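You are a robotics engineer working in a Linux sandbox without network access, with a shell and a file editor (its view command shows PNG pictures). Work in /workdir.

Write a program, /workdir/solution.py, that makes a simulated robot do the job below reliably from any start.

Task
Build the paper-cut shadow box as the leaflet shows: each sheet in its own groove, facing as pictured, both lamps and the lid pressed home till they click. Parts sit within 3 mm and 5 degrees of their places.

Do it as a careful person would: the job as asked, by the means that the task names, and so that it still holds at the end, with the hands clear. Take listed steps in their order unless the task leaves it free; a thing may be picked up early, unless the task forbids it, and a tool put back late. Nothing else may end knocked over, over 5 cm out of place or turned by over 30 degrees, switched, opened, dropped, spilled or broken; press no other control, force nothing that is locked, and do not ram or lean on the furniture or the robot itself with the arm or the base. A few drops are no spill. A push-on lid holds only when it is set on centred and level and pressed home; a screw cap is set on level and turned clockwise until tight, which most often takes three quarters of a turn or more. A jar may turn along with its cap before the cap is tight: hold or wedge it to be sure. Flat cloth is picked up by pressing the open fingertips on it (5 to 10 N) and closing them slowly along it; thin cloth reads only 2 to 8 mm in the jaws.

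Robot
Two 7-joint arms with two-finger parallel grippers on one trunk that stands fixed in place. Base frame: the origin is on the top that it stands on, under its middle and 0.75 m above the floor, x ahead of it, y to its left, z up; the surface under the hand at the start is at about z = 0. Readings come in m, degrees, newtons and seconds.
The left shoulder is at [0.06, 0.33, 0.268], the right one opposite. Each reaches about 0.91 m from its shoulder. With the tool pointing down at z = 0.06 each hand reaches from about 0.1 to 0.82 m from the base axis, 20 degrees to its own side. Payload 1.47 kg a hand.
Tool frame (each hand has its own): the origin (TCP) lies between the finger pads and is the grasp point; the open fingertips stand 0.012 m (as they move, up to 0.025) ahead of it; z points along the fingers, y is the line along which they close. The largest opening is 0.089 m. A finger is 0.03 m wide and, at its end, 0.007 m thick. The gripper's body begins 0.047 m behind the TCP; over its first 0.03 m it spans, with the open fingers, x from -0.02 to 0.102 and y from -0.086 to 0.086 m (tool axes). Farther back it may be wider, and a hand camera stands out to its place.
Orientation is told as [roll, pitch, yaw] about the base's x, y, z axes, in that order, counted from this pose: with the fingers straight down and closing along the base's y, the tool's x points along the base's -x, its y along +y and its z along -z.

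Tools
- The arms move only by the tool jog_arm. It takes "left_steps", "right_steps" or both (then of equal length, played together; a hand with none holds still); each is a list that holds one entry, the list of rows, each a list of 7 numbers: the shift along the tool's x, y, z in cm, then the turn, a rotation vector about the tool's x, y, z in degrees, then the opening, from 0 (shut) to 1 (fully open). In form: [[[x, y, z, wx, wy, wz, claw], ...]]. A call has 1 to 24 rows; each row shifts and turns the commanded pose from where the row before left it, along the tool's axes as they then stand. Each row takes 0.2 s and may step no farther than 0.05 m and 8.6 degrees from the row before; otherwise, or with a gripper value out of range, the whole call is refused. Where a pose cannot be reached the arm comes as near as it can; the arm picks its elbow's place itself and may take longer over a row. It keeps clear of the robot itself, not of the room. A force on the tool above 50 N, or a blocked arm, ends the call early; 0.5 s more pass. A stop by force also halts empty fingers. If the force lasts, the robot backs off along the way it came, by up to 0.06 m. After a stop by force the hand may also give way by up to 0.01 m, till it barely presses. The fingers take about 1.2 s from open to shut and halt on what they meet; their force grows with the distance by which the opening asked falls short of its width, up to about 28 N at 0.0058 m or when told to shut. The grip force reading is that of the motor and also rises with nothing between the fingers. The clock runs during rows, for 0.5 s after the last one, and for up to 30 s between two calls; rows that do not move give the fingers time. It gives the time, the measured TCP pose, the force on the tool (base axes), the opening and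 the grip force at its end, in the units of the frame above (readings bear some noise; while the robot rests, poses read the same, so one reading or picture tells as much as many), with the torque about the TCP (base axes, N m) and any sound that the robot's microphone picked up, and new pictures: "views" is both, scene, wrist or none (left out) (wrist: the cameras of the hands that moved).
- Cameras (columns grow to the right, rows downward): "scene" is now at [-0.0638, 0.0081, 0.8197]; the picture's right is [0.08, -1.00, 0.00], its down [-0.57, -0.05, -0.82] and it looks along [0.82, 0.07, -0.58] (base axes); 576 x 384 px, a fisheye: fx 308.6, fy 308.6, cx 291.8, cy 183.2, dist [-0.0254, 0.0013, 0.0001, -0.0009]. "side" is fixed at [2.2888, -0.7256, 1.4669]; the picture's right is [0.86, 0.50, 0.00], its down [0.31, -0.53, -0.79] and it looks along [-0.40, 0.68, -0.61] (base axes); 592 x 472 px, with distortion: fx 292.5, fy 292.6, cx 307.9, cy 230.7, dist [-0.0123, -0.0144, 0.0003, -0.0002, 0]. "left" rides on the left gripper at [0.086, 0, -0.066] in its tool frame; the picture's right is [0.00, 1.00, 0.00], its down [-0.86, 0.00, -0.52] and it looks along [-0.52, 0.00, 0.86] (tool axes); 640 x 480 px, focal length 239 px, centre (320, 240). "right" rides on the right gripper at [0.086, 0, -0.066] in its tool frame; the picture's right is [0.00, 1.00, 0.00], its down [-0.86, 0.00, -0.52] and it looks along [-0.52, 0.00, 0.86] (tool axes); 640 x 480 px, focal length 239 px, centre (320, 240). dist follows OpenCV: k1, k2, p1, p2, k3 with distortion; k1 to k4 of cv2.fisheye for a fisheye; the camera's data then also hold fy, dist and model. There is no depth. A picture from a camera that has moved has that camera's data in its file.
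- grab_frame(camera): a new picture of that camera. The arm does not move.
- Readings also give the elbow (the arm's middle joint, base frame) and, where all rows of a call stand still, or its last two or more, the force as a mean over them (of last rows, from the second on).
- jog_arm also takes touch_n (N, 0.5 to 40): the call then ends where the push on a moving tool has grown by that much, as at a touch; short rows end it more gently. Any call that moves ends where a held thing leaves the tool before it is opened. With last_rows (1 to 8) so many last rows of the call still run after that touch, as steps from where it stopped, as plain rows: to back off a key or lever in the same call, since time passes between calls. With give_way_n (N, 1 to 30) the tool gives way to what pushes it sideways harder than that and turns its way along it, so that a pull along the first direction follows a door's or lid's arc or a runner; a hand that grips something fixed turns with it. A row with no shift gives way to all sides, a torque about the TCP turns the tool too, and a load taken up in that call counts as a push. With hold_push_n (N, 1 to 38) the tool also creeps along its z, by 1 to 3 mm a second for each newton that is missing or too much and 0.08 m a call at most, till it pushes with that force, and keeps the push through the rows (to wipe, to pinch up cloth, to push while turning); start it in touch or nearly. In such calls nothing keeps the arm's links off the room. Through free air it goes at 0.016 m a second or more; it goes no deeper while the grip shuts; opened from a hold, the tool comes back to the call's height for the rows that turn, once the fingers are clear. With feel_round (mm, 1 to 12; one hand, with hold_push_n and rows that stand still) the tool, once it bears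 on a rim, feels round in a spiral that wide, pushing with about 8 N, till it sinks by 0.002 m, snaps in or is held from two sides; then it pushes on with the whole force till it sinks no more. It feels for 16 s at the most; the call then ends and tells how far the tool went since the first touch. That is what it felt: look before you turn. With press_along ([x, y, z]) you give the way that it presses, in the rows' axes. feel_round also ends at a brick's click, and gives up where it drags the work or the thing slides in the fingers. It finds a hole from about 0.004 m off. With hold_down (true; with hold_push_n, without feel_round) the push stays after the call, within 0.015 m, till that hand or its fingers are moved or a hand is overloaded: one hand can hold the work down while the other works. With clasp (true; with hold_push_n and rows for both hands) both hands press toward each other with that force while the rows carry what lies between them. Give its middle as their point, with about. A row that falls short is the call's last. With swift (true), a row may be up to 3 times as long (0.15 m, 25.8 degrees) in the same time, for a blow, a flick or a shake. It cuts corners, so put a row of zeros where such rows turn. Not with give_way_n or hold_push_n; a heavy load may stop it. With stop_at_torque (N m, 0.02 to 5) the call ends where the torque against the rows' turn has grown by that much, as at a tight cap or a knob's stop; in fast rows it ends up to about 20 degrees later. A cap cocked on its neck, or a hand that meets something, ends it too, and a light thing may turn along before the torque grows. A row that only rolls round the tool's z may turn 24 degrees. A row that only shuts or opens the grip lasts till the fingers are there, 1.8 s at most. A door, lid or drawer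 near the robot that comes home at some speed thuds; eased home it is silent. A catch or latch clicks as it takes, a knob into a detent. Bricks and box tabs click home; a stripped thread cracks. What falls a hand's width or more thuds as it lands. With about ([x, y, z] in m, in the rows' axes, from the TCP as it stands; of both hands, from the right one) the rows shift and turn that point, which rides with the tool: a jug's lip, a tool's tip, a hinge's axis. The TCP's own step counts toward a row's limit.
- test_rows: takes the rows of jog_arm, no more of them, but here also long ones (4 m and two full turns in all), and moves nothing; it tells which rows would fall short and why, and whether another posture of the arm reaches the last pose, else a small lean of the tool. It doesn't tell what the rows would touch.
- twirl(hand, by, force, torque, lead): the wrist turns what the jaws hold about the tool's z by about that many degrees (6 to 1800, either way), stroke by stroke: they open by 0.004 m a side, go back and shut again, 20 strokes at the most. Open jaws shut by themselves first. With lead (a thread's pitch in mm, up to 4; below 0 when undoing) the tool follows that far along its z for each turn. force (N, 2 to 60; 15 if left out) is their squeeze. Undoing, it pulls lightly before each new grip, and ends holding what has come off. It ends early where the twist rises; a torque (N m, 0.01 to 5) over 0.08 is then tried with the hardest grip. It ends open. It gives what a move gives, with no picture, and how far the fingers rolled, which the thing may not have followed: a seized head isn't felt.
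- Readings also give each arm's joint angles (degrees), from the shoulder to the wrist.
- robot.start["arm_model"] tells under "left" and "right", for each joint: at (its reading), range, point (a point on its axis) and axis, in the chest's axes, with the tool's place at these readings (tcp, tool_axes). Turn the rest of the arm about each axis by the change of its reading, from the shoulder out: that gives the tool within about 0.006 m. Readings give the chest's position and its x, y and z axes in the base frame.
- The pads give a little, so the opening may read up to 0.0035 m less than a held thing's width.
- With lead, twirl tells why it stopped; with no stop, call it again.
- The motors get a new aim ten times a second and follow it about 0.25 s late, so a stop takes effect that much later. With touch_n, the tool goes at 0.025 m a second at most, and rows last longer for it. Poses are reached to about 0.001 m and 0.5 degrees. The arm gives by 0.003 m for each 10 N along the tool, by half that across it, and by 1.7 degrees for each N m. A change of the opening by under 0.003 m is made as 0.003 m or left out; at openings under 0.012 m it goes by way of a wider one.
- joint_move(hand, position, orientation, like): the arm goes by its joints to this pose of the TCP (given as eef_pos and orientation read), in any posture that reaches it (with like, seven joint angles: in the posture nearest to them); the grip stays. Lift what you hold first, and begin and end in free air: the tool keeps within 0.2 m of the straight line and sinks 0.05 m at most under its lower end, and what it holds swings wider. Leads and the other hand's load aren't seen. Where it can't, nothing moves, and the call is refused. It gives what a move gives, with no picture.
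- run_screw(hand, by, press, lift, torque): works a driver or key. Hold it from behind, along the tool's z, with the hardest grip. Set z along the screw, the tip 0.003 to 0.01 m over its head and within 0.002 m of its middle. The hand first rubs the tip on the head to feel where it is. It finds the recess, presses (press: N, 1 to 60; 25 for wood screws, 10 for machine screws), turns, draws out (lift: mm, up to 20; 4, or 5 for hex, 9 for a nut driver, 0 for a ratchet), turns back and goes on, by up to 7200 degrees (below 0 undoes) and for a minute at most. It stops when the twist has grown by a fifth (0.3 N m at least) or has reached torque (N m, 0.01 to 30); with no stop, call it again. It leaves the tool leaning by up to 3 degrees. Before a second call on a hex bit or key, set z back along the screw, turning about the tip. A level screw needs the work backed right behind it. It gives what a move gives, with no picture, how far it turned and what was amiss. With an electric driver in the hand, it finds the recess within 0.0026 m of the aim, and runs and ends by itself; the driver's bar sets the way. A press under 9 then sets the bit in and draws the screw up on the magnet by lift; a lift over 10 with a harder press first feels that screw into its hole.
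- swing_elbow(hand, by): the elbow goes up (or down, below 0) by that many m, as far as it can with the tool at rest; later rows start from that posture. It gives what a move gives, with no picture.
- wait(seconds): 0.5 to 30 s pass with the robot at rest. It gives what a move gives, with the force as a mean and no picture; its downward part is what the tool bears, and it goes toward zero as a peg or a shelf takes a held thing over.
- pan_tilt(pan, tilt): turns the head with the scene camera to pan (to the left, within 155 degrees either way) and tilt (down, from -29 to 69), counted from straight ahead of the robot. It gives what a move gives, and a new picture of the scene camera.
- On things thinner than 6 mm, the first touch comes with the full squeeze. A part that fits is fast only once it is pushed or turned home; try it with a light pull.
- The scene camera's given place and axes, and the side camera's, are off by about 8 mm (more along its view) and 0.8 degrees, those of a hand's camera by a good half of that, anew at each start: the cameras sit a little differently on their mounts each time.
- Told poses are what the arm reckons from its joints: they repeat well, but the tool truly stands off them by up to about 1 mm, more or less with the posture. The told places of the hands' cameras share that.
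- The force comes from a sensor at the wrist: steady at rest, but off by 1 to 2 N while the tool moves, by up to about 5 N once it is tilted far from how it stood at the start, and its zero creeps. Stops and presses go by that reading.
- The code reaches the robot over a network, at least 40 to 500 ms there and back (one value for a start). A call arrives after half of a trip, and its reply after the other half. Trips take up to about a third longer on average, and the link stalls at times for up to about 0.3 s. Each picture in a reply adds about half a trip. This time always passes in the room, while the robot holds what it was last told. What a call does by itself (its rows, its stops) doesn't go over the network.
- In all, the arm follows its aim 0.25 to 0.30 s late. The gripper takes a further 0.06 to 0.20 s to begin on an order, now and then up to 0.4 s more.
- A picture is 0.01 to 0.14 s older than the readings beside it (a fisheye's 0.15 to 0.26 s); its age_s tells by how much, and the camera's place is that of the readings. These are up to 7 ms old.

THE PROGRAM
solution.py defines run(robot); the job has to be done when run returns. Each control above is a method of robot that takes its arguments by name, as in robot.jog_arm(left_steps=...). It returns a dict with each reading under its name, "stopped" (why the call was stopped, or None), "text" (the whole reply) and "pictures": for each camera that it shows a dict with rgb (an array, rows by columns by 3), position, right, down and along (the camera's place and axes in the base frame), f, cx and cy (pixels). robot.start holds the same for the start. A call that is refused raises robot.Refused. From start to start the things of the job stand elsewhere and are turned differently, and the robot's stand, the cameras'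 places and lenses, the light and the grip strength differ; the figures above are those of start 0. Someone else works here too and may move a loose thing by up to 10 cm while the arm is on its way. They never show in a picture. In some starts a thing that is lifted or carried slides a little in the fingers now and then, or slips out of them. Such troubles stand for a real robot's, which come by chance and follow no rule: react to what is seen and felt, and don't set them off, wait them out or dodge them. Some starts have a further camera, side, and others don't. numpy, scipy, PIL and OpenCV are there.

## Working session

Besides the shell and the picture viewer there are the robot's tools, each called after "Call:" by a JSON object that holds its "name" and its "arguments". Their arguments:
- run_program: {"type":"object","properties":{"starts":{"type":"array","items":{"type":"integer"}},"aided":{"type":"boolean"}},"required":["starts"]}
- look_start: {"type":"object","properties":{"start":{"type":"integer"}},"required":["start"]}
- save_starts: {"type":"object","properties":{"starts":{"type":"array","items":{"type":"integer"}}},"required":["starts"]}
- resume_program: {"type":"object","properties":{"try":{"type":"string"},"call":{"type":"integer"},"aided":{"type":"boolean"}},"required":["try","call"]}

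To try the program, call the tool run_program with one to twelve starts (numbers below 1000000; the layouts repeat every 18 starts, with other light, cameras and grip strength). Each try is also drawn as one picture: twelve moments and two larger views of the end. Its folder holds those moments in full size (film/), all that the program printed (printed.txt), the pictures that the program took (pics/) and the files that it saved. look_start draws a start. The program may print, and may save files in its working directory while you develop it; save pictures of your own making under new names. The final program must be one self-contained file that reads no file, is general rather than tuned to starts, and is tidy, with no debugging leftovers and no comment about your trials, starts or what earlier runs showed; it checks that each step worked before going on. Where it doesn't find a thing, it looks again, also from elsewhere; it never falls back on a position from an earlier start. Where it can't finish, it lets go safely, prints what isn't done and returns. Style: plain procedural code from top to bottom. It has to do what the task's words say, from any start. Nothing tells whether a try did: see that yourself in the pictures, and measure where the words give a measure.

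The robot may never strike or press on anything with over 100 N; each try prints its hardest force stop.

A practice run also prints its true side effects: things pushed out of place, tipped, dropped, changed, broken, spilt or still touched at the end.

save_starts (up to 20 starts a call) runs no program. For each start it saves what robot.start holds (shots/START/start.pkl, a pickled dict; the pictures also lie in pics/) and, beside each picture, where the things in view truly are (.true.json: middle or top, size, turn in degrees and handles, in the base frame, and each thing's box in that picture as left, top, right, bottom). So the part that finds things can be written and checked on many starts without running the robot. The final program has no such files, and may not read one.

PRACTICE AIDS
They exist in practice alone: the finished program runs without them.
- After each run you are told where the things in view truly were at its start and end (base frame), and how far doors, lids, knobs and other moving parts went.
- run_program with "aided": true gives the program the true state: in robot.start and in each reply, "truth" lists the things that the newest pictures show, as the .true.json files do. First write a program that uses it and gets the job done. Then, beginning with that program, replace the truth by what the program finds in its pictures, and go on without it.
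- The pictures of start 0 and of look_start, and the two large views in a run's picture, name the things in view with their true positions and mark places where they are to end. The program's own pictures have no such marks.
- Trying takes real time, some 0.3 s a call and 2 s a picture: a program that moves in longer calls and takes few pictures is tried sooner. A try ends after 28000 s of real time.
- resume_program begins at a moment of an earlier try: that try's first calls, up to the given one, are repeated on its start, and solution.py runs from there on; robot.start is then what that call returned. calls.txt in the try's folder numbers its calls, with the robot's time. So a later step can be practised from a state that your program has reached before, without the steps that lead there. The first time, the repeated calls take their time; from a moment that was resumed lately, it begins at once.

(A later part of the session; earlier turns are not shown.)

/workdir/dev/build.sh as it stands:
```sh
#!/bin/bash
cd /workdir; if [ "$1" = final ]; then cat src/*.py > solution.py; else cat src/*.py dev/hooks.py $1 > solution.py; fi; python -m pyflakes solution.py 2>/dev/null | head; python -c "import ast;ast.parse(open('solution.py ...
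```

```bash
cd /workdir; cat src/d_vision.py src/e_find.py
```

```text
# ---------------------------------------------------------------- seeing

# How far a fit may shift and turn a thing, along and about its own axes (if held, the tool's).
STANDING = (20, 20, 2, 0.3, 0.3, 10)
LYING = (20, 20, 10, 5, 5, 10)
SLOTTED = (1.5, 6, 0.5, 0.3, 1.5, 1.5)
LOOSE = (10, 10, 10, 8, 8, 8)
IN_GROOVE = (0.3, 0.5, 1, 0.5, 0.1, 0.1)
IN_HAND = (8, 0.5, 8, 0.15, 8, 0.3)
FAIR, SURE = 0.6, 0.8  # the share of a thing's edges that a fit finds
DIRECTIONS = 12
TINT = 60


def look(*hands):
    """A view from each hand's camera. The first hand's readings are the ones that count."""
    jog({hand: [np.zeros(6)] for hand in hands}, views="wrist")
    return [make_view(hand, S.reading["pictures"][hand], hand != hands[0]) for hand in hands]


def make_view(hand, picture, other=False):
    view = SimpleNamespace(
        hand=hand, tcp=tcp(hand), nudge=np.zeros(6),
        f=picture["f"], centre=np.array([picture["cx"], picture["cy"]]) - 0.5,
        give=np.repeat((1.5, 0.3) if other else (0.2, 0.05), 3),
        hands=[(tcp(h), hand_boxes(opening(h))[int(h == hand):]) for h in HANDS])
    return showing(view, picture["rgb"])


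def showing(view, image):
    image = cv2.GaussianBlur(np.float32(image), (0, 0), 0.5)
    dx, dy = (np.atleast_3d(cv2.Sobel(image, -1, *order, scale=1 / 8)) for order in ((1, 0), (0, 1)))
    return SimpleNamespace(**{**vars(view), "image": image, "dx": dx, "dy": dy, "maps": None})


def colour_gap(a, b):
    gap = np.log(np.add(a, 15) / np.add(b, 15))
    return norm(gap - 0.7 * gap.mean(-1, keepdims=True), axis=-1)


def tinted(view, known):
    """The view with a picture that is bright only where it shows that colour."""
    return showing(view, TINT * np.exp(-(colour_gap(view.image, known) / 0.35) ** 2))


def camera(view):
    return view.tcp @ S.mount[view.hand] @ twist(view.nudge)


def pixels(view, seen):
    return view.f * seen[..., :2] / np.maximum(seen[..., 2:], 1) + view.centre


def sample(image, spots):
    spots = spots.astype(np.float32)
    return np.atleast_3d(cv2.remap(image, spots[..., 0], spots[..., 1], cv2.INTER_CUBIC,
                                   borderMode=cv2.BORDER_REPLICATE))


def in_sight(view, points, things):
    eye = camera(view)
    seen = apply(inv(eye), points)
    shown = (seen[:, 2] > 20) & (abs(pixels(view, seen) - view.centre) < view.centre - 4).all(1)
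    shown[shown] = ~hidden(eye[:3, 3], points[shown], view.hands + bodies_of(things))
    return shown


def seen_at(view, points, things):
    """What the picture shows at those of the points that are in sight."""
    if not len(points):
        return points
    shown = sample(view.image, pixels(view, apply(inv(camera(view)), points))[None])[0]
    return shown[in_sight(view, points, things)]


def visible_edges(view, name, things):
    edges = outline(name, (inv(things[name]) @ camera(view))[:3, 3])
    others = {thing: pose for thing, pose in things.items() if thing != name or name not in SHEETS}
    return edges[in_sight(view, apply(things[name], edges[:, :3]), others)]


def nearest_edges(view, spots, normals, width):
    """Along each normal, the distance to the likeliest picture edge, and its strength."""
    steps = np.arange(-width - 0.5, width + 0.75, 0.5)
    probes = spots[:, None] + steps[:, None] * normals[:, None]
    dx, dy = sample(view.dx, probes), sample(view.dy, probes)
    nx, ny = normals.T[:, :, None, None]
    across, along = norm(dx * nx + dy * ny, axis=2), norm(dx * ny - dy * nx, axis=2)
    before, middle, after = across[:, :-2], across[:, 1:-1], across[:, 2:]
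    peak = (middle >= before) & (middle > after) & (middle > 3) & (middle > 2 * along[:, 1:-1])
    merit = peak * np.sqrt(middle) * np.exp(-(steps[1:-1] / width) ** 2)
    best = np.arange(len(spots)), merit.argmax(1)
    bend = np.minimum(before[best] - 2 * middle[best] + after[best], -1e-6)
    distance = steps[1:-1][best[1]] + np.clip((before[best] - after[best]) / bend, -1, 1) / 4
    return distance, middle[best] * peak[best]


def edge_errors(view, pose, pivot, edges, width):
    """The edges' errors in pixels, their weights, and how the errors change with a twist of the
    thing (about the pivot) and of the camera."""
    relative = inv(camera(view)) @ pose
    seen = apply(relative, edges[:, :3])
    spots = pixels(view, seen)
    tangents = pixels(view, apply(relative, edges[:, :3] + 0.1 * edges[:, 3:6])) - spots
    normals = tangents[:, ::-1] * (-1, 1) / (norm(tangents, axis=1, keepdims=True) + 1e-9)
    distance, strength = nearest_edges(view, spots, normals, width)
    slope = np.c_[normals, -(normals * seen[:, :2]).sum(1) / seen[:, 2]] * view.f / seen[:, 2:]
    own, lever = slope @ (relative @ pivot)[:3, :3], apply(inv(pivot), edges[:, :3])
    return (-distance, np.minimum(strength / 10, 1), np.c_[own, np.radians(np.cross(lever, own))],
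            -np.c_[slope, np.radians(np.cross(seen, slope))])


def fit(views, guesses, widths=(5, 3, 2, 1.5), calibrate=False):
    """Fits things, given as {name: (pose, give)}, to the views' edges. Returns their poses and
    the share of their edges that was found. With calibrate, the camera's mount is fitted too."""
    names = list(guesses)
    things = {**S.things, **{name: pose for name, (pose, _) in guesses.items()}}
    give = np.concatenate([g for _, g in guesses.values()] + [view.give for view in views]
                          + [np.repeat((8, 1.0), 3)])
    moved = np.concatenate([np.zeros(6 * len(names))] + [view.nudge for view in views] + [np.zeros(6)])
    pivots = {name: np.eye(4) for name in names}
    pivots.update({name: inv(grip) for name, grip, _ in S.held.values()})
    for width in widths:
        blocks, weights, errors, hits = [np.zeros((0, len(give)))], [[]], [[]], []
        for v, view in enumerate(views):
            for n, name in enumerate(names):
                edges = visible_edges(view, name, things)
                edges = edges[edges[:, 6] == 0] if width > 2 else edges
                if len(edges) < 12:
                    continue
                error, weight, by_thing, by_camera = edge_errors(
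                    view, things[name], pivots[name], edges, width)
                hits += list(((weight > 0) & (abs(error) < 1))[edges[:, 6] == 0])
                block = np.zeros((len(edges), len(give) // 6, 6))
                block[:, n], block[:, len(names) + v], block[:, -1] = by_thing, by_camera, by_camera * calibrate
                blocks.append(block.reshape(len(edges), -1))
                weights.append(weight)
                errors.append(error)
        slopes, weight, error = np.vstack(blocks), np.concatenate(weights), np.concatenate(errors)
        step = np.zeros(len(give))
        for softness in (width, width / 2, width / 3, width / 4, width / 4):
            trust = weight / (1 + ((error + slopes @ step) / max(softness, 0.5)) ** 2)
            step = -np.linalg.solve(slopes.T @ (slopes * trust[:, None]) + np.diag(give ** -2.0),
                                    slopes.T @ (trust * error) + moved / give ** 2)
        moved += step
        steps = step.reshape(-1, 6)
        for name, change in zip(names, steps):
            things[name] = things[name] @ pivots[name] @ twist(change) @ inv(pivots[name])
        for view, change in zip(views, steps[len(names):]):
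            view.nudge = view.nudge + change
        if calibrate:
            S.mount[views[0].hand] = S.mount[views[0].hand] @ twist(steps[-1])
    return {name: things[name] for name in names}, sum(hits) / max(len(hits), 30)


def fit_one(views, name, pose, give, widths=(5, 3, 2, 1.5)):
    """Fits one thing and leaves the views as they were. Returns its pose and the share found."""
    copies = [SimpleNamespace(**vars(view)) for view in views]
    poses, share = fit(copies, {name: (pose, give)}, widths)
    return poses[name], share


def edge_maps(view):
    """For each direction, how near each pixel is to an edge that runs that way, less the mean
    over all directions, so that clutter earns nothing."""
    if view.maps is None:
        strongest = (view.dx ** 2 + view.dy ** 2).argmax(2)[..., None]
        dx, dy = (np.take_along_axis(d, strongest, 2)[..., 0] for d in (view.dx, view.dy))
        edges = cv2.Canny(np.int16(8 * dx), np.int16(8 * dy), 24, 48, L2gradient=True) > 0
        direction = np.degrees(np.arctan2(dy, dx)) + 90
        maps = []
        for angle in np.arange(DIRECTIONS) * 180 / DIRECTIONS:
            runs = edges & (abs(wrap(direction - angle, 180)) < 14)
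            distance = cv2.distanceTransform(np.uint8(~runs), cv2.DIST_L2, 3)
            maps.append(np.exp(-(np.minimum(distance, 20) / 4) ** 2))
        view.maps = np.pad(np.int8(127 * (maps - np.mean(maps, 0))), ((0, 0), (1, 1), (1, 1)))
    return view.maps


def rate(view, edges, poses):
    """For each of many poses, how well the edges lie on the picture's edges."""
    relative = np.float32(inv(camera(view)) @ poses)
    axes = relative[:, :3, :3]
    x, y, z = np.moveaxis(axes @ np.float32(edges[:, :3].T) + relative[:, :3, 3:], 1, 0)
    tx, ty, tz = np.moveaxis(axes @ np.float32(edges[:, 3:6].T), 1, 0)
    z = np.maximum(z, 1)
    maps = edge_maps(view)
    direction = np.rint(np.arctan2(ty * z - y * tz, tx * z - x * tz) * (DIRECTIONS / np.pi))
    column = np.clip(view.f * x / z + np.float32(view.centre[0] + 1.5), 0, maps.shape[2] - 1)
    row = np.clip(view.f * y / z + np.float32(view.centre[1] + 1.5), 0, maps.shape[1] - 1)
    return maps[direction.astype(int) % DIRECTIONS, row.astype(int), column.astype(int)].mean(1)


def spread(about, reach, spin, pitch=6):
    """Batches of level poses within reach (mm) and spin (degrees) of a pose."""
    across = np.arange(-(min(reach, 50) // pitch), min(reach, 50) // pitch + 1) * pitch
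    offsets = np.array([shift(x, y, 0) for x in across for y in across])
    centres = np.arange(-np.ceil(reach / 100 - 0.5), np.ceil(reach / 100 - 0.5) + 1) * 100
    return (offsets @ shift(x, y, 0) @ level(about) @ turn(0, 0, yaw) for x in centres
            for y in centres for yaw in np.arange(-(spin // 6), spin // 6 + 1) * 6)


def slides(hand):
    """Batches of the poses to which the held thing may have slid between the fingers."""
    offsets = np.array([shift(x, 0, z) for x in range(-18, 19, 3) for z in range(-18, 19, 3)])
    return [tcp(hand) @ offsets @ turn(0, angle, 0) @ S.held[hand][1] for angle in range(-24, 25, 3)]


def search(views, name, batches, give, keep=6):
    """Fits that start from the likeliest of many poses, the best fit first. The poses of a batch
    lie so close together that they show the same edges."""
    poses, scores = [], []
    for batch in batches:
        rating = np.zeros(len(batch))
        for view in views:
            edges = visible_edges(view, name, {name: batch[len(batch) // 2]})
            edges = edges[edges[:, 6] == 0]
            if len(edges) >= 20:
                rating += rate(view, edges[::len(edges) // 70 + 1], batch) * len(edges) ** 0.25
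        best = np.argsort(-rating)[:3]
        poses += list(batch[best])
        scores += list(rating[best])
    picks = []
    for i in np.argsort(scores)[::-1]:
        gaps = [untwist(inv(pose) @ poses[i]) for pose in picks]
        if all(norm(gap[:3]) > 8 or norm(gap[3:]) > 8 for gap in gaps):
            picks.append(poses[i])
        if len(picks) == keep:
            break
    fits = [fit_one(views, name, pose, give, (7, 5, 3, 2, 1.5)) for pose in picks]
    return sorted(fits, key=lambda found: -found[1])


def segments(view):
    """The picture's longer straight edges, each as its two ends."""
    found = cv2.createLineSegmentDetector().detect(np.uint8(2 * view.image))[0]
    return [] if found is None else [ends for ends in found.reshape(-1, 2, 2) if norm(ends[0] - ends[1]) > 20]


def loose_lines(views, region):
    """Lines in space near a place that all views show and that belong to no known thing."""
    unit, heights = line((0, 0, 0), (0, 1, 0), step=0.1), np.arange(0, 265, 4.0)
    lines, scores = [], []
    for view in views:
        eye = camera(view)
        for ends in segments(view):
            rays = np.c_[(ends - view.centre) / view.f, (1, 1)] @ eye[:3, :3].T
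            a, b = (eye[:3, 3] + np.outer((heights - eye[2, 3]) / min(ray[2], -1e-3), ray) for ray in rays)
            a, b = np.repeat(a, len(heights), 0), np.tile(b, (len(heights), 1))
            length = norm(b - a, axis=1)
            near = (length > 30) & (length < 190) & (depth_in((a + b) / 2, [region]) > 0)
            if near.any():
                spans = np.tile(np.eye(4), (near.sum(), 1, 1))
                spans[:, :3, 1], spans[:, :3, 3] = (b - a)[near], a[near]
                rating = sum(rate(other, unit, spans) for other in views if other is not view)
                lines.append((a[near][rating.argmax()], b[near][rating.argmax()]))
                scores.append(rating.max() * length[near][rating.argmax()] ** 0.3)
    lines = np.reshape(lines, (-1, 2, 3))[np.argsort(scores)[::-1]]
    return lines[depth_in(lines.mean(1), bodies_of(S.things)) < -3][:120]


def rectangles(views, lines, width, height):
    """The likeliest rectangles with a side on one of the lines; each lies across its x axis."""
    corners = np.array([(0, -1, -1), (0, 1, -1), (0, 1, 1), (0, -1, 1)]) * (0, width / 2, height / 2)
    rim = np.vstack([line(corners[i - 1], corners[i], step=12) for i in range(4)])
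    swings = np.array([turn(0, angle, 0) for angle in range(0, 360, 4)])
    found = []
    for a, b in lines:
        along, length = (b - a) / norm(b - a), norm(b - a)
        start = shift(a) @ turn(Rotation.align_vectors(along, (0, 1, 0))[0].as_rotvec(degrees=True))
        poses = np.vstack([start @ swings @ shift(0, y, other / 2) @ turn(quarter, 0, 0)
                           for side, other, quarter in ((width, height, 0), (height, width, 90))
                           for y in (side / 2, length / 2, length - side / 2)])
        rating = sum(rate(view, rim, poses) for view in views)
        found += [(rating[i], poses[i]) for i in np.argsort(-rating)[:3]]
    picks = []
    for _, pose in sorted(found, key=lambda entry: -entry[0]):
        if all(norm((pose - pick)[:3, 3]) > 5 or abs(pose[:3, 0] @ pick[:3, 0]) < 0.995 for pick in picks):
            picks.append(pose)
    return picks[:14]


# ---------------------------------------------------------------- finding the things

MIDDLE = (570, 0, 70)  # of the table's part in front of the robot


def vantage(hand, target, yaw, lean, distance):
    """A pose from which the hand's camera has the target in plain view."""
    pose = (shift(target) @ tool(yaw, lean) @ turn(0, -15, 0) @ shift(0, 0, -distance)
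            @ turn(0, 15, 0) @ inv(shift(CAMERA)))
    return within_reach(hand, pose, np.array(target))


def place(name, pose):
    """Notes where a thing is; the parts in the frame go with it."""
    S.things[name] = pose
    if name == "frame":
        S.things.update({part: pose @ HOMES[part] for part in S.done})
    for hand, (held, _, width) in S.held.items():
        if held == name:
            S.held[hand] = name, inv(tcp(hand)) @ pose, width


def spot(views, name, give, batches=None):
    """Finds a thing where it was or, if it was moved, nearby."""
    pose, share = fit_one(views, name, S.things[name], give)
    if share < SURE:
        for near, better in search(views, name, batches or spread(S.things[name], 130, 24), give):
            if better > share + 0.07:
                pose, share = near, better
    if share < FAIR:
        raise Lost(name)
    place(name, pose)


def seek(hand, name, about, reach, spin, give):
    """Searches widely for a thing, from one place after another, and confirms it from a second."""
    target = (*about[:2, 3], 70)
    yaws = (0, 90, 180) if hand == "left" else (-90, -180, 0)
    candidate = None
    for distance, yaw in [(distance, yaw) for distance in (440, 360) for yaw in yaws]:
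        go_over(hand, vantage(hand, target, yaw, 0, distance))
        views = look(hand)
        pose, share = search(views, name, spread(about, reach, spin), give, 10)[0]
        if share > SURE or share > FAIR and candidate is not None and norm(
                (pose - candidate)[:3, 3]) < 15:
            return place(name, pose)
        candidate = pose if share > FAIR else candidate
    raise Trouble(f"the {name} is nowhere to be seen")


def calibrate(hand, attitudes):
    """Looks at the frame from several sides to find how the camera sits on the hand."""
    for _ in range(4):
        views, seen = [], []
        for yaw, lean in attitudes:
            go_over(hand, vantage(hand, apply(S.things["frame"], (0, 0, 70)), yaw, lean, 340))
            view, = look(hand)
            pose, share = search([view], "frame", spread(S.things["frame"], 130, 24), LYING)[0]
            if share > FAIR:
                place("frame", level(pose))
                views.append(view)
                seen.append(pose)
        if len(views) < 4:
            continue
        for view, pose in zip(views, seen):
            view.nudge = untwist(inv(camera(view)) @ S.things["frame"] @ inv(pose) @ camera(view))
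        mount = S.mount[hand]
        poses, share = fit(views, {"frame": (S.things["frame"], LYING)}, (3, 3, 3, 2, 2, 1.5, 1.5), True)
        if share > SURE and max(norm(view.nudge[:3]) for view in views) < 1:
            place("frame", poses["frame"])
            return views
        S.mount[hand] = mount
    raise Trouble("the pictures of the frame do not agree")


def rack_slots():
    return [S.things["rack"] @ shift(x, 0, 0) for x in SLOTS]


def find_sheets(views):
    """Finds the rack and tells its sheets apart by their colours."""
    frame = S.things["frame"]
    rack, share = search(views[:2], "filled rack", spread(frame @ shift(0, -250, 0), 130, 24), STANDING)[0]
    if share < FAIR:
        seek("right", "filled rack", frame, 350, 90, STANDING)
        rack, views = S.things.pop("filled rack"), look("right")
    rack, _ = fit_one(views, "filled rack", rack, STANDING)
    place("rack", rack)
    slots = rack_slots()
    border = [(0, y, SHEET_HEIGHT - 5) for y in range(-60, 61, 5)]
    colours = [np.median(np.vstack([seen_at(view, apply(slot, border), {"frame": frame})
                                    for view in views]), 0) for slot in slots]
    gaps = [[colour_gap(seen, known) for seen in colours] for known, _ in SHEETS.values()]
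    for name, slot in zip(SHEETS, linear_sum_assignment(gaps)[1]):
        place(name, slots[slot])


def vacant(name, pose):
    """Whether a part would be clear of the other things there."""
    return depth_in(apply(pose, MODELS[name].boxes[-1].mean(0)), bodies_of(S.things, name)) < -8


def find_lamps(views):
    near = spread(S.things["frame"] @ shift(-100, 200, 0), 150, 0, 4)
    found = search(views, LAMPS[0], near, STANDING, 16)
    for name in LAMPS:
        lamps = [pose for pose, share in found if share > FAIR and vacant(name, pose)]
        if not lamps:
            raise Trouble(f"the {name} is nowhere to be seen")
        place(name, lamps[0])
    S.things.update(zip(LAMPS, sorted((S.things[name] for name in LAMPS), key=lambda lamp: lamp[1, 3])))


def survey():
    for hand in HANDS:
        set_fingers(hand, FULL_OPENING)
    park("right")
    seek("left", "frame", shift(*MIDDLE[:2], 12), 250, 180, LYING)
    left = calibrate("left", ((0, -20), (45, 15), (120, 0), (180, 20), (270, 10)))
    go_over("left", vantage("left", apply(S.things["frame"], (-100, 200, 50)), 150, 10, 340))
    find_lamps(left[-2:] + look("left"))
    park("left")
    right = calibrate("right", ((-10, -10), (-60, 35), (-120, 0), (-180, 15), (-90, 10)))
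    go_over("right", vantage("right", apply(S.things["frame"], (0, -250, 50)), -90, 10, 340))
    find_sheets(look("right") + right[::-1])
    seek("left", "lid", S.things["frame"] @ shift(0, 250, 0), 250, 90, LYING)
    S.stores = dict(S.things)


def look_round(hand, about):
    """Views of a place from four sides, with the other hand out of the way."""
    park(OTHER[hand])
    set_fingers(hand, FULL_OPENING)
    views = []
    for yaw in (0, 90, 180, 270):
        pose = shift(*about[:2], 300) @ tool(yaw if hand == "left" else -yaw) @ shift(80, 0, 0)
        go_over(hand, within_reach(hand, pose, np.array([*about[:2], 150])))
        views += look(hand)
    return views


def evidence(views, tints, name, pose):
    """How much the pictures speak for a sheet at that pose: by its edges, and by its colour."""
    card, window = (apply(pose, points) for points in sheet_points(name))
    by_edges = by_colour = 0
    if np.sum(depth_in(card, bodies_of(S.things) + [(S.things["frame"], LEAFLET)]) > 2) > 2:
        return -np.inf, -np.inf
    for view, tint in zip(views, tints):
        edges = visible_edges(view, name, {**S.things, name: pose})
        if len(edges):
            error, weight, _, _ = edge_errors(view, pose, np.eye(4), edges, 1.5)
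            by_edges += np.sum(((weight > 0) & (abs(error) < 1)) - 0.5)
        eye = (inv(pose) @ camera(view))[:3, 3]
        on_card, in_window = (seen_at(tint, points, S.things) / TINT for points in (card, window))
        by_colour += abs(eye[0]) / norm(eye) * (np.sum(on_card - 0.25) - np.sum(in_window) / 2)
    return by_edges, by_colour


def merit(views, tints, name, pose):
    by_edges, by_colour = evidence(views, tints, name, pose)
    return by_edges + min(by_colour, 2 * by_edges) if by_edges > 28 and by_colour > 1 else 0


def fallen_sheet(views, name, last):
    """Finds a sheet in any pose. A symmetric one is taken to have tipped the way that it went."""
    tints = [tinted(view, SHEETS[name][0]) for view in views]
    region = S.things["frame"], [box((-220, 260), (-560, 300), (-15, 260))]
    ways = [shift(0, 0, SHEET_HEIGHT / 2) @ turn(0, 0, a) @ turn(b, 0, 0) @ shift(0, 0, -SHEET_HEIGHT / 2)
            for a in (0, 180) for b in (0, 180)]
    middles = rectangles(tints, loose_lines(tints, region), 144, SHEET_HEIGHT)
    loose = [middle @ shift(0, 0, -SHEET_HEIGHT / 2) @ way for middle in middles for way in ways]
    loose.sort(key=lambda pose: -evidence(views, tints, name, pose)[1])
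    found = []
    for poses, give, weight in ((loose[:14], LOOSE, 1), (rack_slots(), SLOTTED, 1.1), (
            [S.things["frame"] @ HOMES[sheet] for sheet in SHEETS], IN_GROOVE, 1.3)):
        poses = [fit_one(views, name, pose, give)[0] for pose in poses]
        found += [(weight * merit(views, tints, name, pose), pose) for pose in poses]
    score, best = max(found, key=lambda entry: entry[0])
    if not score:
        return None
    went = (best @ shift(0, 0, SHEET_HEIGHT / 2) - last @ shift(0, 0, SHEET_HEIGHT / 2))[:3, 3]
    rolled = turn(np.clip(np.cross((0, 0, 1), went), -45, 45)) @ last
    return max((best @ way for way in ways), key=lambda pose: np.sum((pose * rolled)[:3, :3])
               if name in SYMMETRIC else merit(views, tints, name, pose))


def find_again(hand, name):
    """Looks for a thing that has slipped out of the fingers or was moved."""
    last = S.things[name]
    if name == "frame":
        park(hand)
        return seek(OTHER[hand], name, last, 200, 45, STANDING)
    about = (last + S.stores[name])[:3, 3] / 2
    for target in (about, last[:3, 3], about - (0, 150, 0) if name in SHEETS else about + (0, 150, 0)):
        views = look_round(hand, target)
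        del S.things[name]
        if name in SHEETS:
            pose = fallen_sheet(views, name, last)
        else:
            floor = S.things["frame"][2, 3]
            heights = (0, FRAME_FLOOR) if name in LAMPS else (0, FRAME_TOP - LID_SKIRT, FRAME_TOP)
            found = [fitted for z in heights for fitted in search(
                views, name, spread(shift(*target[:2], floor + z), 150, 90 * (name == "lid")), LYING)]
            pose, share = max([fitted for fitted in found if vacant(name, fitted[0])],
                              key=lambda fitted: fitted[1], default=(None, 0))
            pose = pose if share > FAIR else None
        S.things[name] = last if pose is None else pose
        if pose is not None:
            return
    raise Lost(name)
```

```bash
cd /workdir; cat src/f0_plan.py src/f_job.py; cat dev/hooks.py dev/x_drop.py
```

```text
# ---------------------------------------------------------------- grasping what lies askew

def hand_points(width):
    """Points on the gripper and the wrist, and points in the gap between the fingers."""
    clouds = []
    for low, high in [*hand_boxes(width), box((-60, 60), (-60, 60), (-330, -200)),
                      box((-15, 15), (-width / 2, width / 2), (0, FINGERTIP))]:
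        counts = np.int_((high - low) / (4 if high[2] > -20 else 12)) + 2
        grid = np.stack(np.meshgrid(*map(np.linspace, low, high, counts)), -1).reshape(-1, 3)
        clouds.append(grid[((grid == low) | (grid == high)).sum(1) > 1])
    return np.vstack(clouds[:-1]), clouds[-1]


def obstacles(but):
    return bodies_of(S.things, but) + [(level(S.things["frame"]), LEAFLET + GROUND)]


def free(hand, pose, points, bodies):
    """Whether the hand can come down and straight on to that pose without touching anything."""
    back = pose @ shift(0, 0, -35)
    if pose[2, 2] > -0.2 or min(spare_reach(hand, pose), spare_reach(hand, raised(back, 30))) < 8:
        return False
    if any(depth_in(apply(at, points), bodies).max() > -2
           for at in (pose, pose @ shift(0, 0, -15), back, raised(back, 40))):
        return False
    low, high = posture(hand, pose), posture(hand, above(hand, back, HIGH + 20))
    return low is not None and high is not None and abs(low - high).max() < 70


def edge_grasp(quarter, along, lean):
    """The TCP in a sheet's axes with the fingers over one of its edges; 0 is the top edge."""
    depth = 20 - 15 * abs(np.sin(np.radians(lean)))
    half = 72 if quarter % 180 else SHEET_HEIGHT / 2
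    return (shift(0, 0, SHEET_HEIGHT / 2) @ turn(quarter, 0, 0) @ shift(0, along, half - depth)
            @ tool(-90, lean) @ shift(0, 0, -FINGERTIP))


def plan(hand, name, grasps, goals, width):
    """The most upright free grasp that serves for the first goal that can be served at all."""
    source, others = S.things[name], obstacles(name)
    points, gap = hand_points(width)
    grasps = [grasp for grasp in grasps if depth_in(apply(source @ grasp, gap), others).max() < -2
              and free(hand, source @ grasp, points, obstacles(None))]
    for goal in goals:
        for grasp in sorted(grasps, key=lambda grasp: -min(slant(source @ grasp), slant(goal @ grasp)) // 10):
            if slant(goal @ grasp) > 115 and free(hand, goal @ grasp, points, others):
                return grasp, goal
    raise Trouble("the fingers cannot get at it where it lies")


# ---------------------------------------------------------------- handling the parts

def centred(name, grip):
    """The jaws put the part's axis, or a sheet's whole plane, midway between them."""
    grip = grip.copy()
    if name in SHEETS:
        normal = grip[:3, 0]
        grip[:3, :3] = (turn(np.degrees(np.cross(normal, (0, np.sign(normal[1]), 0)))) @ grip)[:3, :3]
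    else:
        axis = grip[:3, 2]
        grip[:3, :3] = (turn(np.degrees(np.cross(axis, axis * (1, 0, 1)))) @ grip)[:3, :3]
    grip[1, 3] = 0
    return grip


def take(hand, name, pose, thickness):
    """Goes straight on to the pose and grips."""
    back, width = S.aim[hand], opening(hand)
    if not move(hand, pose, step=5, touch=5):
        move(hand, back)
        raise Trouble("the fingers met something on the way to it")
    set_fingers(hand, 0)
    jog({hand: [np.zeros(6)] * 2})
    if not max(0.6 * thickness, thickness - 4) < opening(hand) < thickness + 2:
        set_fingers(hand, width)
        move(hand, back)
        raise Trouble("the fingers did not get it")
    S.held[hand] = name, centred(name, inv(tcp(hand)) @ S.things[name]), opening(hand)


def holding(hand, pose):
    """The pose of the TCP that puts the held thing at that pose of the frame's axes."""
    pose = S.things["frame"] @ pose
    return within_reach(hand, pose @ inv(S.held[hand][1]), pose[:3, 3], 3)


def release(hand, width):
    del S.held[hand]
    set_fingers(hand, width)
    jog({hand: [np.zeros(6)] * 2})


def inspect(hand, watched):
    """Finds the frame anew and, with the other hand's camera to help, the held part."""
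    name, grip, _ = S.held[hand]
    views = look(hand, OTHER[hand]) if watched else look(hand)
    spot(views, "frame", STANDING)
    if not watched:
        return
    place(name, tcp(hand) @ centred(name, grip))
    fit(views, {"frame": (S.things["frame"], STANDING)}, (2, 1.5))
    spot(views, name, IN_HAND, slides(hand))
    poses, _ = fit(views, {"frame": (S.things["frame"], STANDING), name: (S.things[name], IN_HAND)},
                   (3, 2, 1.5, 1.5))
    for thing, pose in poses.items():
        place(thing, pose)


def line_up(hand, goal, tolerance, watched=True):
    """Brings the held part to a goal in the frame's axes, by sight."""
    for _ in range(4):
        travel(hand, holding(hand, goal))
        inspect(hand, watched)
        name, grip, _ = S.held[hand]
        miss = untwist(inv(holding(hand, goal) @ grip) @ S.things[name])
        if norm(miss[:2]) < tolerance and abs(miss[2]) < 3 and norm(miss[3:]) < 1.5:
            return


def at_home(name):
    miss = inv(S.things["frame"] @ HOMES[name]) @ S.things[name]
    askew = slant(miss) if name in LAMPS else norm(wrap(untwist(miss)[3:], 180 if name == "lid" else 360))
    return norm(miss[:2, 3]) < 3 and miss[2, 3] < 4.5 and askew < 4


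def set_down(hand, name, width):
    """Lowers a lamp or the lid onto its catch and lets go."""
    move(hand, holding(hand, raised(HOMES[name], -2)), step=2, touch=4)
    if not at_home(name):
        raise Trouble("it stands on a rim")
    release(hand, width)
    travel(hand, raised(tcp(hand), 10))


def press_home(hand, name, snaps):
    """Presses on the part's top with the shut fingertips till one more click has been heard."""
    height = LAMP_HEIGHT if name in LAMPS else LID_HEIGHT
    top = apply(S.things["frame"] @ HOMES[name], (0, 0, height + FINGERTIP + 1))
    pose = shift(top) @ tool(heading(tcp(hand)) + 180)
    travel(hand, raised(pose, 8))
    for _ in range(2):
        if S.snaps > snaps:
            return
        set_fingers(hand, 0)
        move(hand, raised(pose, -4), step=2, touch=3)
        for force in (12, 18, 24, 31, 38):
            if S.snaps == snaps:
                jog({hand: [np.zeros(6)] * 8}, hold_push_n=force, give_way_n=2)
        jog({hand: [(0, 0, -1, 0, 0, 0)] * 4 + [np.zeros(6)]})
        S.aim[hand] = tcp(hand)
        travel(hand, raised(pose, 15))
    if S.snaps == snaps:
        raise Trouble("it did not click")


def watch_from(hand):
    """The right hand watches the frame from its side, the left hand from behind it."""
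    pose = S.things["frame"] @ (shift(-20, -250, 200) @ tool(-90, 65) if hand == "right" else
                                shift(-240, 0, 320) @ tool(0, -30) @ inv(shift(CAMERA)))
    pose = within_reach(hand, pose)
    if norm((S.aim[hand] - pose)[:3, 3]) > 20:
        go_over(hand, pose)
    set_fingers(hand, FULL_OPENING)


def fetch_lamp(name):
    hand, grasp = "left", shift(0, 0, LAMP_HEIGHT - 4) @ tool(180)
    watch_from("right")
    set_fingers(hand, 45)
    go_over(hand, raised(S.things[name] @ grasp, 50), 240)
    spot(look(hand), name, STANDING, spread(S.things[name], 16, 0, 4))
    travel(hand, raised(S.things[name] @ grasp, 35))
    take(hand, name, S.things[name] @ grasp, 21)


def insert_lamp(name):
    hand, home, snaps = "left", HOMES[name], S.snaps
    over = raised(home, FRAME_TOP)
    watch_from("right")
    go_over(hand, holding(hand, over), 245)
    line_up(hand, over, 3)
    if not move(hand, holding(hand, raised(home, 30)), step=5, touch=4):
        raise Trouble("it met something in the frame")
    line_up(hand, raised(home, 20), 0.8, False)
    set_down(hand, name, 27)
    press_home(hand, name, snaps)


def set_aside(hand, goal):
    """Stands the held part at a pose in the rack or on the board, and lets go."""
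    pose = goal @ inv(S.held[hand][1])
    go_over(hand, within_reach(hand, raised(pose, 45), spare=3), HIGH + 20)
    for beside in (0, 2.5, -2.5):
        pose = within_reach(hand, goal @ shift(beside, 0, 0) @ inv(S.held[hand][1]), spare=3)
        travel(hand, within_reach(hand, raised(pose, 45), spare=3))
        move(hand, raised(pose, -3), step=4, touch=3)
        if (tcp(hand) - pose)[2, 3] < 15:
            break
    release(hand, opening(hand) + 16)
    travel(hand, tcp(hand) @ shift(0, 0, -35))


def stand_up(name):
    """Takes a fallen sheet by any free edge and stands it in the rack, as nearly right as can be."""
    hand, source = "right", S.things[name]
    grasps = [edge_grasp(quarter, along, lean) @ turn(0, 0, roll) for along in (0, 18, -18, 36, -36, 54, -54)
              for quarter in range(0, 360, 90 if abs(along) < 40 else 180)
              for lean in range(-60, 61, 15) for roll in (0, 180)]
    slots = sorted((slot for slot in rack_slots() if vacant(name, slot)),
                   key=lambda slot: abs(slot[0, 3] - 520))
    on_side = [shift(0, -66, 72) @ turn(0, 0, yaw) @ turn(quarter, 0, 0) @ shift(0, 0, -SHEET_HEIGHT / 2)
               for yaw in (0, 180) for quarter in (90, 270)]
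    goals = [slot @ way for way in (np.eye(4), turn(0, 0, 180), *on_side) for slot in slots]
    grasp, goal = plan(hand, name, grasps, goals, 18)
    set_fingers(hand, 18)
    go_over(hand, source @ grasp @ shift(0, 0, -35))
    take(hand, name, source @ grasp, 2.6)
    upward = (0, 0, 1) - source[2, 0] * source[:3, 0]
    if not move(hand, within_reach(hand, shift(60 * upward) @ source @ grasp, spare=3), step=5, touch=14):
        release(hand, 18)
        raise Trouble("it is caught where it lies")
    set_aside(hand, goal)


def in_rack(name):
    misses = [untwist(inv(slot) @ S.things[name]) for slot in rack_slots()]
    return any((abs(miss) < (8, 45, 8, 5, 6, 8)).all() for miss in misses)


def sheet_grasp(name):
    """The TCP in a sheet's axes, leaning no more than the arm needs to reach the groove."""
    for lean in (25, 30, 35, 40, 45):
        grasp = edge_grasp(0, 0, lean)
        if spare_reach("right", S.things["frame"] @ raised(HOMES[name], FRAME_TOP) @ grasp) > 12:
            break
    return grasp


def fetch_sheet(name):
    hand, grasp = "right", sheet_grasp(name)
    for _ in range(4):
        if not in_rack(name):
            stand_up(name)
            find_again(hand, name)
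    if not in_rack(name):
        raise Trouble("it does not stay upright in the rack")
    set_fingers(hand, 20)
    go_over(hand, within_reach(hand, raised(S.things[name] @ shift(-35, 0, 0) @ grasp, 55)), 220)
    watch_from("left")
    spot(look(hand), name, SLOTTED, spread(S.things[name], 20, 0, 3))
    tip = apply(S.things[name] @ grasp, (0, 0, FINGERTIP))
    pose = within_reach(hand, S.things[name] @ grasp, tip, 6, S.things[name][:3, 1])
    travel(hand, within_reach(hand, raised(pose, 30), spare=3))
    take(hand, name, pose, 2.6)
    beside = holding(hand, shift(0, -220, FRAME_TOP) @ HOMES[name])
    travel(hand, within_reach(hand, raised(pose, 35), spare=3),
           within_reach(hand, raised(pose, FRAME_TOP + 12)), beside)


def insert_sheet(name):
    hand, home = "right", HOMES[name]
    over = raised(home, FRAME_TOP - FRAME_FLOOR + 8)
    watch_from("left")
    line_up(hand, over, 0.8)
    if not move(hand, holding(hand, raised(over, -22)), step=2, touch=2.5):
        raise Trouble("it did not enter its groove")
    # The opening fingers would push the sheet behind, so they let go just above its top edge.
    tips = apply(inv(S.held[hand][1]), [(x, 0, FINGERTIP) for x in (-15, 15)])
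    last = holding(hand, raised(home, max(2, SHEET_HEIGHT - tips[:, 2].min())))
    if not move(hand, last, step=5, touch=4):
        raise Trouble("it stuck in its groove")
    release(hand, 12)
    travel(hand, raised(last, 10), within_reach(hand, raised(last, 70)))
    views = look(hand, "left")
    spot(views, "frame", STANDING)
    fit(views, {"frame": (S.things["frame"], STANDING)}, (2, 1.5))
    place(name, S.things["frame"] @ home)
    spot(views, name, IN_GROOVE, [S.things[name][None]])
    if not at_home(name):
        raise Trouble("it is not down in its groove")


def fetch_lid(name):
    hand = "left"
    watch_from("right")
    set_fingers(hand, 55)
    away = (S.things[name] - S.things["frame"])[:2, 3]
    yaw = np.degrees(np.arctan2(away[1], away[0])) + 180
    go_over(hand, vantage(hand, apply(S.things[name], (0, 0, 14)), yaw, 0, 270), 260)
    views = look(hand)
    spot(views, name, LYING, spread(S.things[name], 130, 90))
    grasp = shift(0, 0, LID_HEIGHT + 1) @ tool(yaw - heading(S.things[name]))
    go_over(hand, within_reach(hand, raised(S.things[name] @ grasp, 60)), 200)
    before = S.things[name]
    spot(look(hand) + views, name, LYING)
    if norm((S.things[name] - before)[:3, 3]) > 15:
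        raise Trouble("it was moved")
    travel(hand, raised(S.things[name] @ grasp, 35))
    take(hand, name, S.things[name] @ grasp, 26)


def insert_lid(name):
    hand, snaps = "left", S.snaps
    over = raised(HOMES[name], LID_SKIRT + 12)
    end = S.things["frame"] @ over @ inv(S.held[hand][1])
    if abs(wrap(heading(end) - 15)) > 90:
        place(name, S.things[name] @ turn(0, 0, 180))
    watch_from("right")
    go_over(hand, holding(hand, over), 205)
    line_up(hand, over, 1.2)
    set_down(hand, name, 45)
    press_home(hand, name, snaps)


def install(name):
    hand, fetch, insert = (("right", fetch_sheet, insert_sheet) if name in SHEETS else
                           ("left", fetch_lamp, insert_lamp) if name in LAMPS else
                           ("left", fetch_lid, insert_lid))
    missing = None
    for _ in range(6):
        try:
            if missing:
                find_again(hand, missing)
            if hand not in S.held and not (name in SHEETS and at_home(name)):
                fetch(name)
            if hand in S.held:
                insert(name)
            S.done.append(name)
            return place("frame", S.things["frame"])
        except Trouble as trouble:
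            print(f"The {name}: {trouble}.")
            missing = trouble.name if isinstance(trouble, Lost) else name
            if hand in S.held:
                missing = None if missing == name else missing
                move(hand, above(hand, tcp(hand), 245 if name != "lid" else 205), step=20)
    raise Trouble(f"the {name} would not go in")


def withdraw(hand):
    """Puts back what the hand still holds, and takes the hand clear."""
    try:
        if hand in S.held:
            name = S.held[hand][0]
            set_aside(hand, S.stores[name] @ shift(0, -45 * (name in LAMPS), 0))
        park(hand)
    except (Trouble, Blocked, S.robot.Refused) as trouble:
        print(f"The {hand} hand stays where it is: {trouble}.")


def run(robot):
    begin(robot)
    try:
        survey()
        for name in HOMES:
            install(name)
    except (Trouble, Blocked, robot.Refused) as trouble:
        print(f"Stopped: {trouble}.")
    for hand in sorted(HANDS, key=lambda hand: hand in S.held):
        withdraw(hand)
    missing = [name for name in HOMES if name not in S.done]
    print("Not done: " + ", ".join(missing) if missing else "The shadow box is built.")


# ======== development hooks
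import pickle as _pk, time as _tm, traceback as _tb
np.set_printoptions(precision=1,suppress=True,linewidth=220)
_D=SimpleNamespace(n=0,truth={},calls=0)
def _short(n): return n.split()[0]
def _log(*a): print(f"[{S.reading['clock']:.0f}]",*a)
def _state():
    return {k:v for k,v in vars(S).items() if k not in('robot','reading')}
_look=look
def look(*hands):
    v=_look(*hands); _D.n+=1
    for h in hands: cv2.imwrite(f'v{_D.n:03d}{h[0]}.png',S.reading['pictures'][h]['rgb'][:,:,::-1])
    _pk.dump({'hands':hands,'r':{k:x for k,x in S.reading.items() if k!='pictures'},'pics':{h:{k:x for k,x in S.reading['pictures'][h].items() if k!='rgb'} for h in hands},'S':_state()},open(f'v{_D.n:03d}.pkl','wb'))
    return v
_spot=spot
def spot(views,name,*a,**k):
    b=S.things[name]; t=_tm.process_time(); ok=False
    try: _spot(views,name,*a,**k); ok=True
    except Lost: pass
    sh={name:np.array([fit_one(vv,name,S.things[name],(.01,)*6,(1.5,1.5))[1] for vv in [views]+[[v] for v in views]*(len(views)>1)])}
    _log(f'  v{_D.n} spot',_short(name),ok,(100*sh[name]).round(),'moved',untwist(inv(b)@S.things[name]),f'{_tm.process_time()-t:.1f}s')
    if not ok: raise Lost(name)
_inspect=inspect
def inspect(hand,*w):
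    _inspect(hand,*w); n=S.held[hand][0]
    _log('  rel home',untwist(inv(S.things['frame']@HOMES[n])@S.things[n]),'frame',untwist(S.things['frame']))
_jog=jog
def jog(rows,**o):
    r=_jog(rows,**o); h=list(rows)[0]; _D.calls+=1
    ex=[l[:16] if 'as much as was asked' in l else l[:150] for l in S.reading['text'].split('\n') if not l.startswith(('left_','right_','clock','chest','head','left joints','right joints')) and 'picture' not in l and l.strip()]
    if r or ex or 'hold_push_n' in o: _log('  jog',h[0],o,tcp(h)[:3,3],'F',S.reading[h+'_ft_force'],'T',S.reading[h+'_wrist_torque'],'op',round(opening(h),1),ex)
    return r
def _wrap(fn):
    f=globals()[fn]
    def g(*a,**k):
        _log(fn,*[x for x in a if isinstance(x,str)])
        try: return f(*a,**k)
        except Trouble as e: _log('  TROUBLE in',fn,':',e); raise
    globals()[fn]=g
for _f in ('fetch_lamp','fetch_sheet','fetch_lid','insert_lamp','insert_sheet','insert_lid','seek','find_again','stand_up','set_aside'): _wrap(_f)
_cal=calibrate
def calibrate(hand,*a):
    m=S.mount[hand]; v=_cal(hand,*a); _log('calibrated',hand,untwist(inv(m)@S.mount[hand]),'nudges',np.array([norm(x.nudge[:3]) for x in v]),'frame',untwist(S.things['frame'])); return v
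_survey=survey
def survey():
    _survey()
    for n,p in S.things.items(): _log('  ',n,untwist(p))
def _truth(tag=''):
    for t in S.reading.get('truth') or []: _D.truth[t['name']+(str(round(t['centre'][1],2)) if 'lamp' in t['name'] else '')]=t
def _postmortem():
    try:
        _log('post: tcp',*[tcp(h)[:3,3] for h in HANDS],{h:v[0] for h,v in S.held.items()})
        S.robot.wait(seconds=1); look('right','left')
        if S.held: return
        F=S.things['frame']
        for h in HANDS: set_fingers(h,FULL_OPENING); park(h)
        for h,y,yaw,lean in (('right',-130,-90,5),('right',-130,-20,20),('left',130,90,5),('left',130,180,20)):
            go_over(h,vantage(h,apply(F,(0,y,50)),yaw,lean,340)); look(h); _truth()
            if lean==20: park(h)
        for t in _D.truth.values():
            if t['tilt']>1: _log('  TILTED',t['name'],t['centre'],t['yaw'],t['tilt'],t['foot_top_z'])
    except Exception: _tb.print_exc()
_run=run
def run(robot):
    import builtins,io,sys
    keep=io.StringIO(); old=sys.stdout; sys.stdout=keep
    try: _run(robot)
    except BaseException: _tb.print_exc(file=keep)
    finally: sys.stdout=old
    open('log.txt','w').write(keep.getvalue()); print(keep.getvalue().strip().split('\n')[-1][:150])
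_swing=swing
def swing(hand,goal):
    a=np.round(S.reading[hand+'_joint angles']); _swing(hand,goal); b=np.round(S.reading[hand+'_joint angles'])
    ex=[l[:150] for l in S.reading['text'].split('\n') if not l.startswith(('left_','right_','clock','chest','head','left joints','right joints')) and l.strip()]
    _log('  swing',hand,hand in S.held and 'NOTE held',a,'->',b,untwist(inv(goal)@tcp(hand)).round(),ex)

_fa=find_again
def find_again(hand,name):
    _D.lost=getattr(_D,'lost',0)+1
    try: _fa(hand,name); _log('  NOTE found',name,'in frame axes',untwist(inv(S.things['frame'])@S.things[name]),f'v{_D.n}',_terr(name))
    except Lost: _log('  NOTE not found',_terr(name)); raise
def _terr(name):
    t=_D.last.get(name.split()[0].replace('gold','gold-edged'))
    return t and (t['centre'],t['tilt'],'err',(apply(S.things[name],(0,0,55))-1000*np.array(t['centre'])).round())
_D.last={}; _D.el={}
_note=note
def note(r):
    for t in r.get('truth') or []: _D.last[t['name'].split()[0]]=t
    for h in HANDS:
        e=1000*np.array(r[h+'_elbow']); _D.el[h]=max(_D.el.get(h,0),abs(e[1]))
    return _note(r)
_plan=plan
def plan(hand,name,*a):
    g,goal=_plan(hand,name,*a); _log('  NOTE plan slants',round(180-slant(S.things[name]@g)),round(180-slant(goal@g)),'goal',untwist(inv(S.things['rack'])@goal).round()); return g,goal
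import resource as _rs
_run2=run
def run(robot):
    _run2(robot); open('log.txt','a').write(f'rss {_rs.getrusage(0).ru_maxrss//1024} cpu {_tm.process_time():.0f} el {[round(x) for x in _D.el.values()]} t {S.reading["clock"]:.0f}\n')

_D.rng=None; _D.dropped=[]
_travel=travel
def travel(hand,*goals,**k):
    """dev: lets some sheets go on their way to the groove"""
    if _D.rng is None: _D.rng=np.random.default_rng(int(S.robot.start['pictures']['left']['rgb'].sum())+_SEED)
    name=S.held.get(hand,[None])[0]
    if name in SHEETS and len(goals)==3 and name not in _D.dropped and _D.rng.random()<_P:
        _D.dropped.append(name); _travel(hand,*goals[:2])
        rows=rows_through(hand,[goals[2],holding(hand,raised(HOMES[name],FRAME_TOP-FRAME_FLOOR+8))],40)
        n=int(_D.rng.integers(1,len(rows)+1)); jog({hand:rows[:n]}); S.aim[hand]=tcp(hand); S.things[name]=tcp(hand)@S.held[hand][1]
        _log('NOTE dropped',name,untwist(inv(S.things['frame'])@S.things[name])[:3].round())
        S.claw[hand]=.14; jog({hand:[np.zeros(6)]*3}); del S.held[hand]; raise Lost(name)
    return _travel(hand,*goals,**k)
_SEED=1; _P=.35
```

```bash
cd /workdir; dev/build.sh final; cp solution.py /tmp/final_026.py; cp -r src /tmp/src_026
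```

```text
1359 solution.py
```

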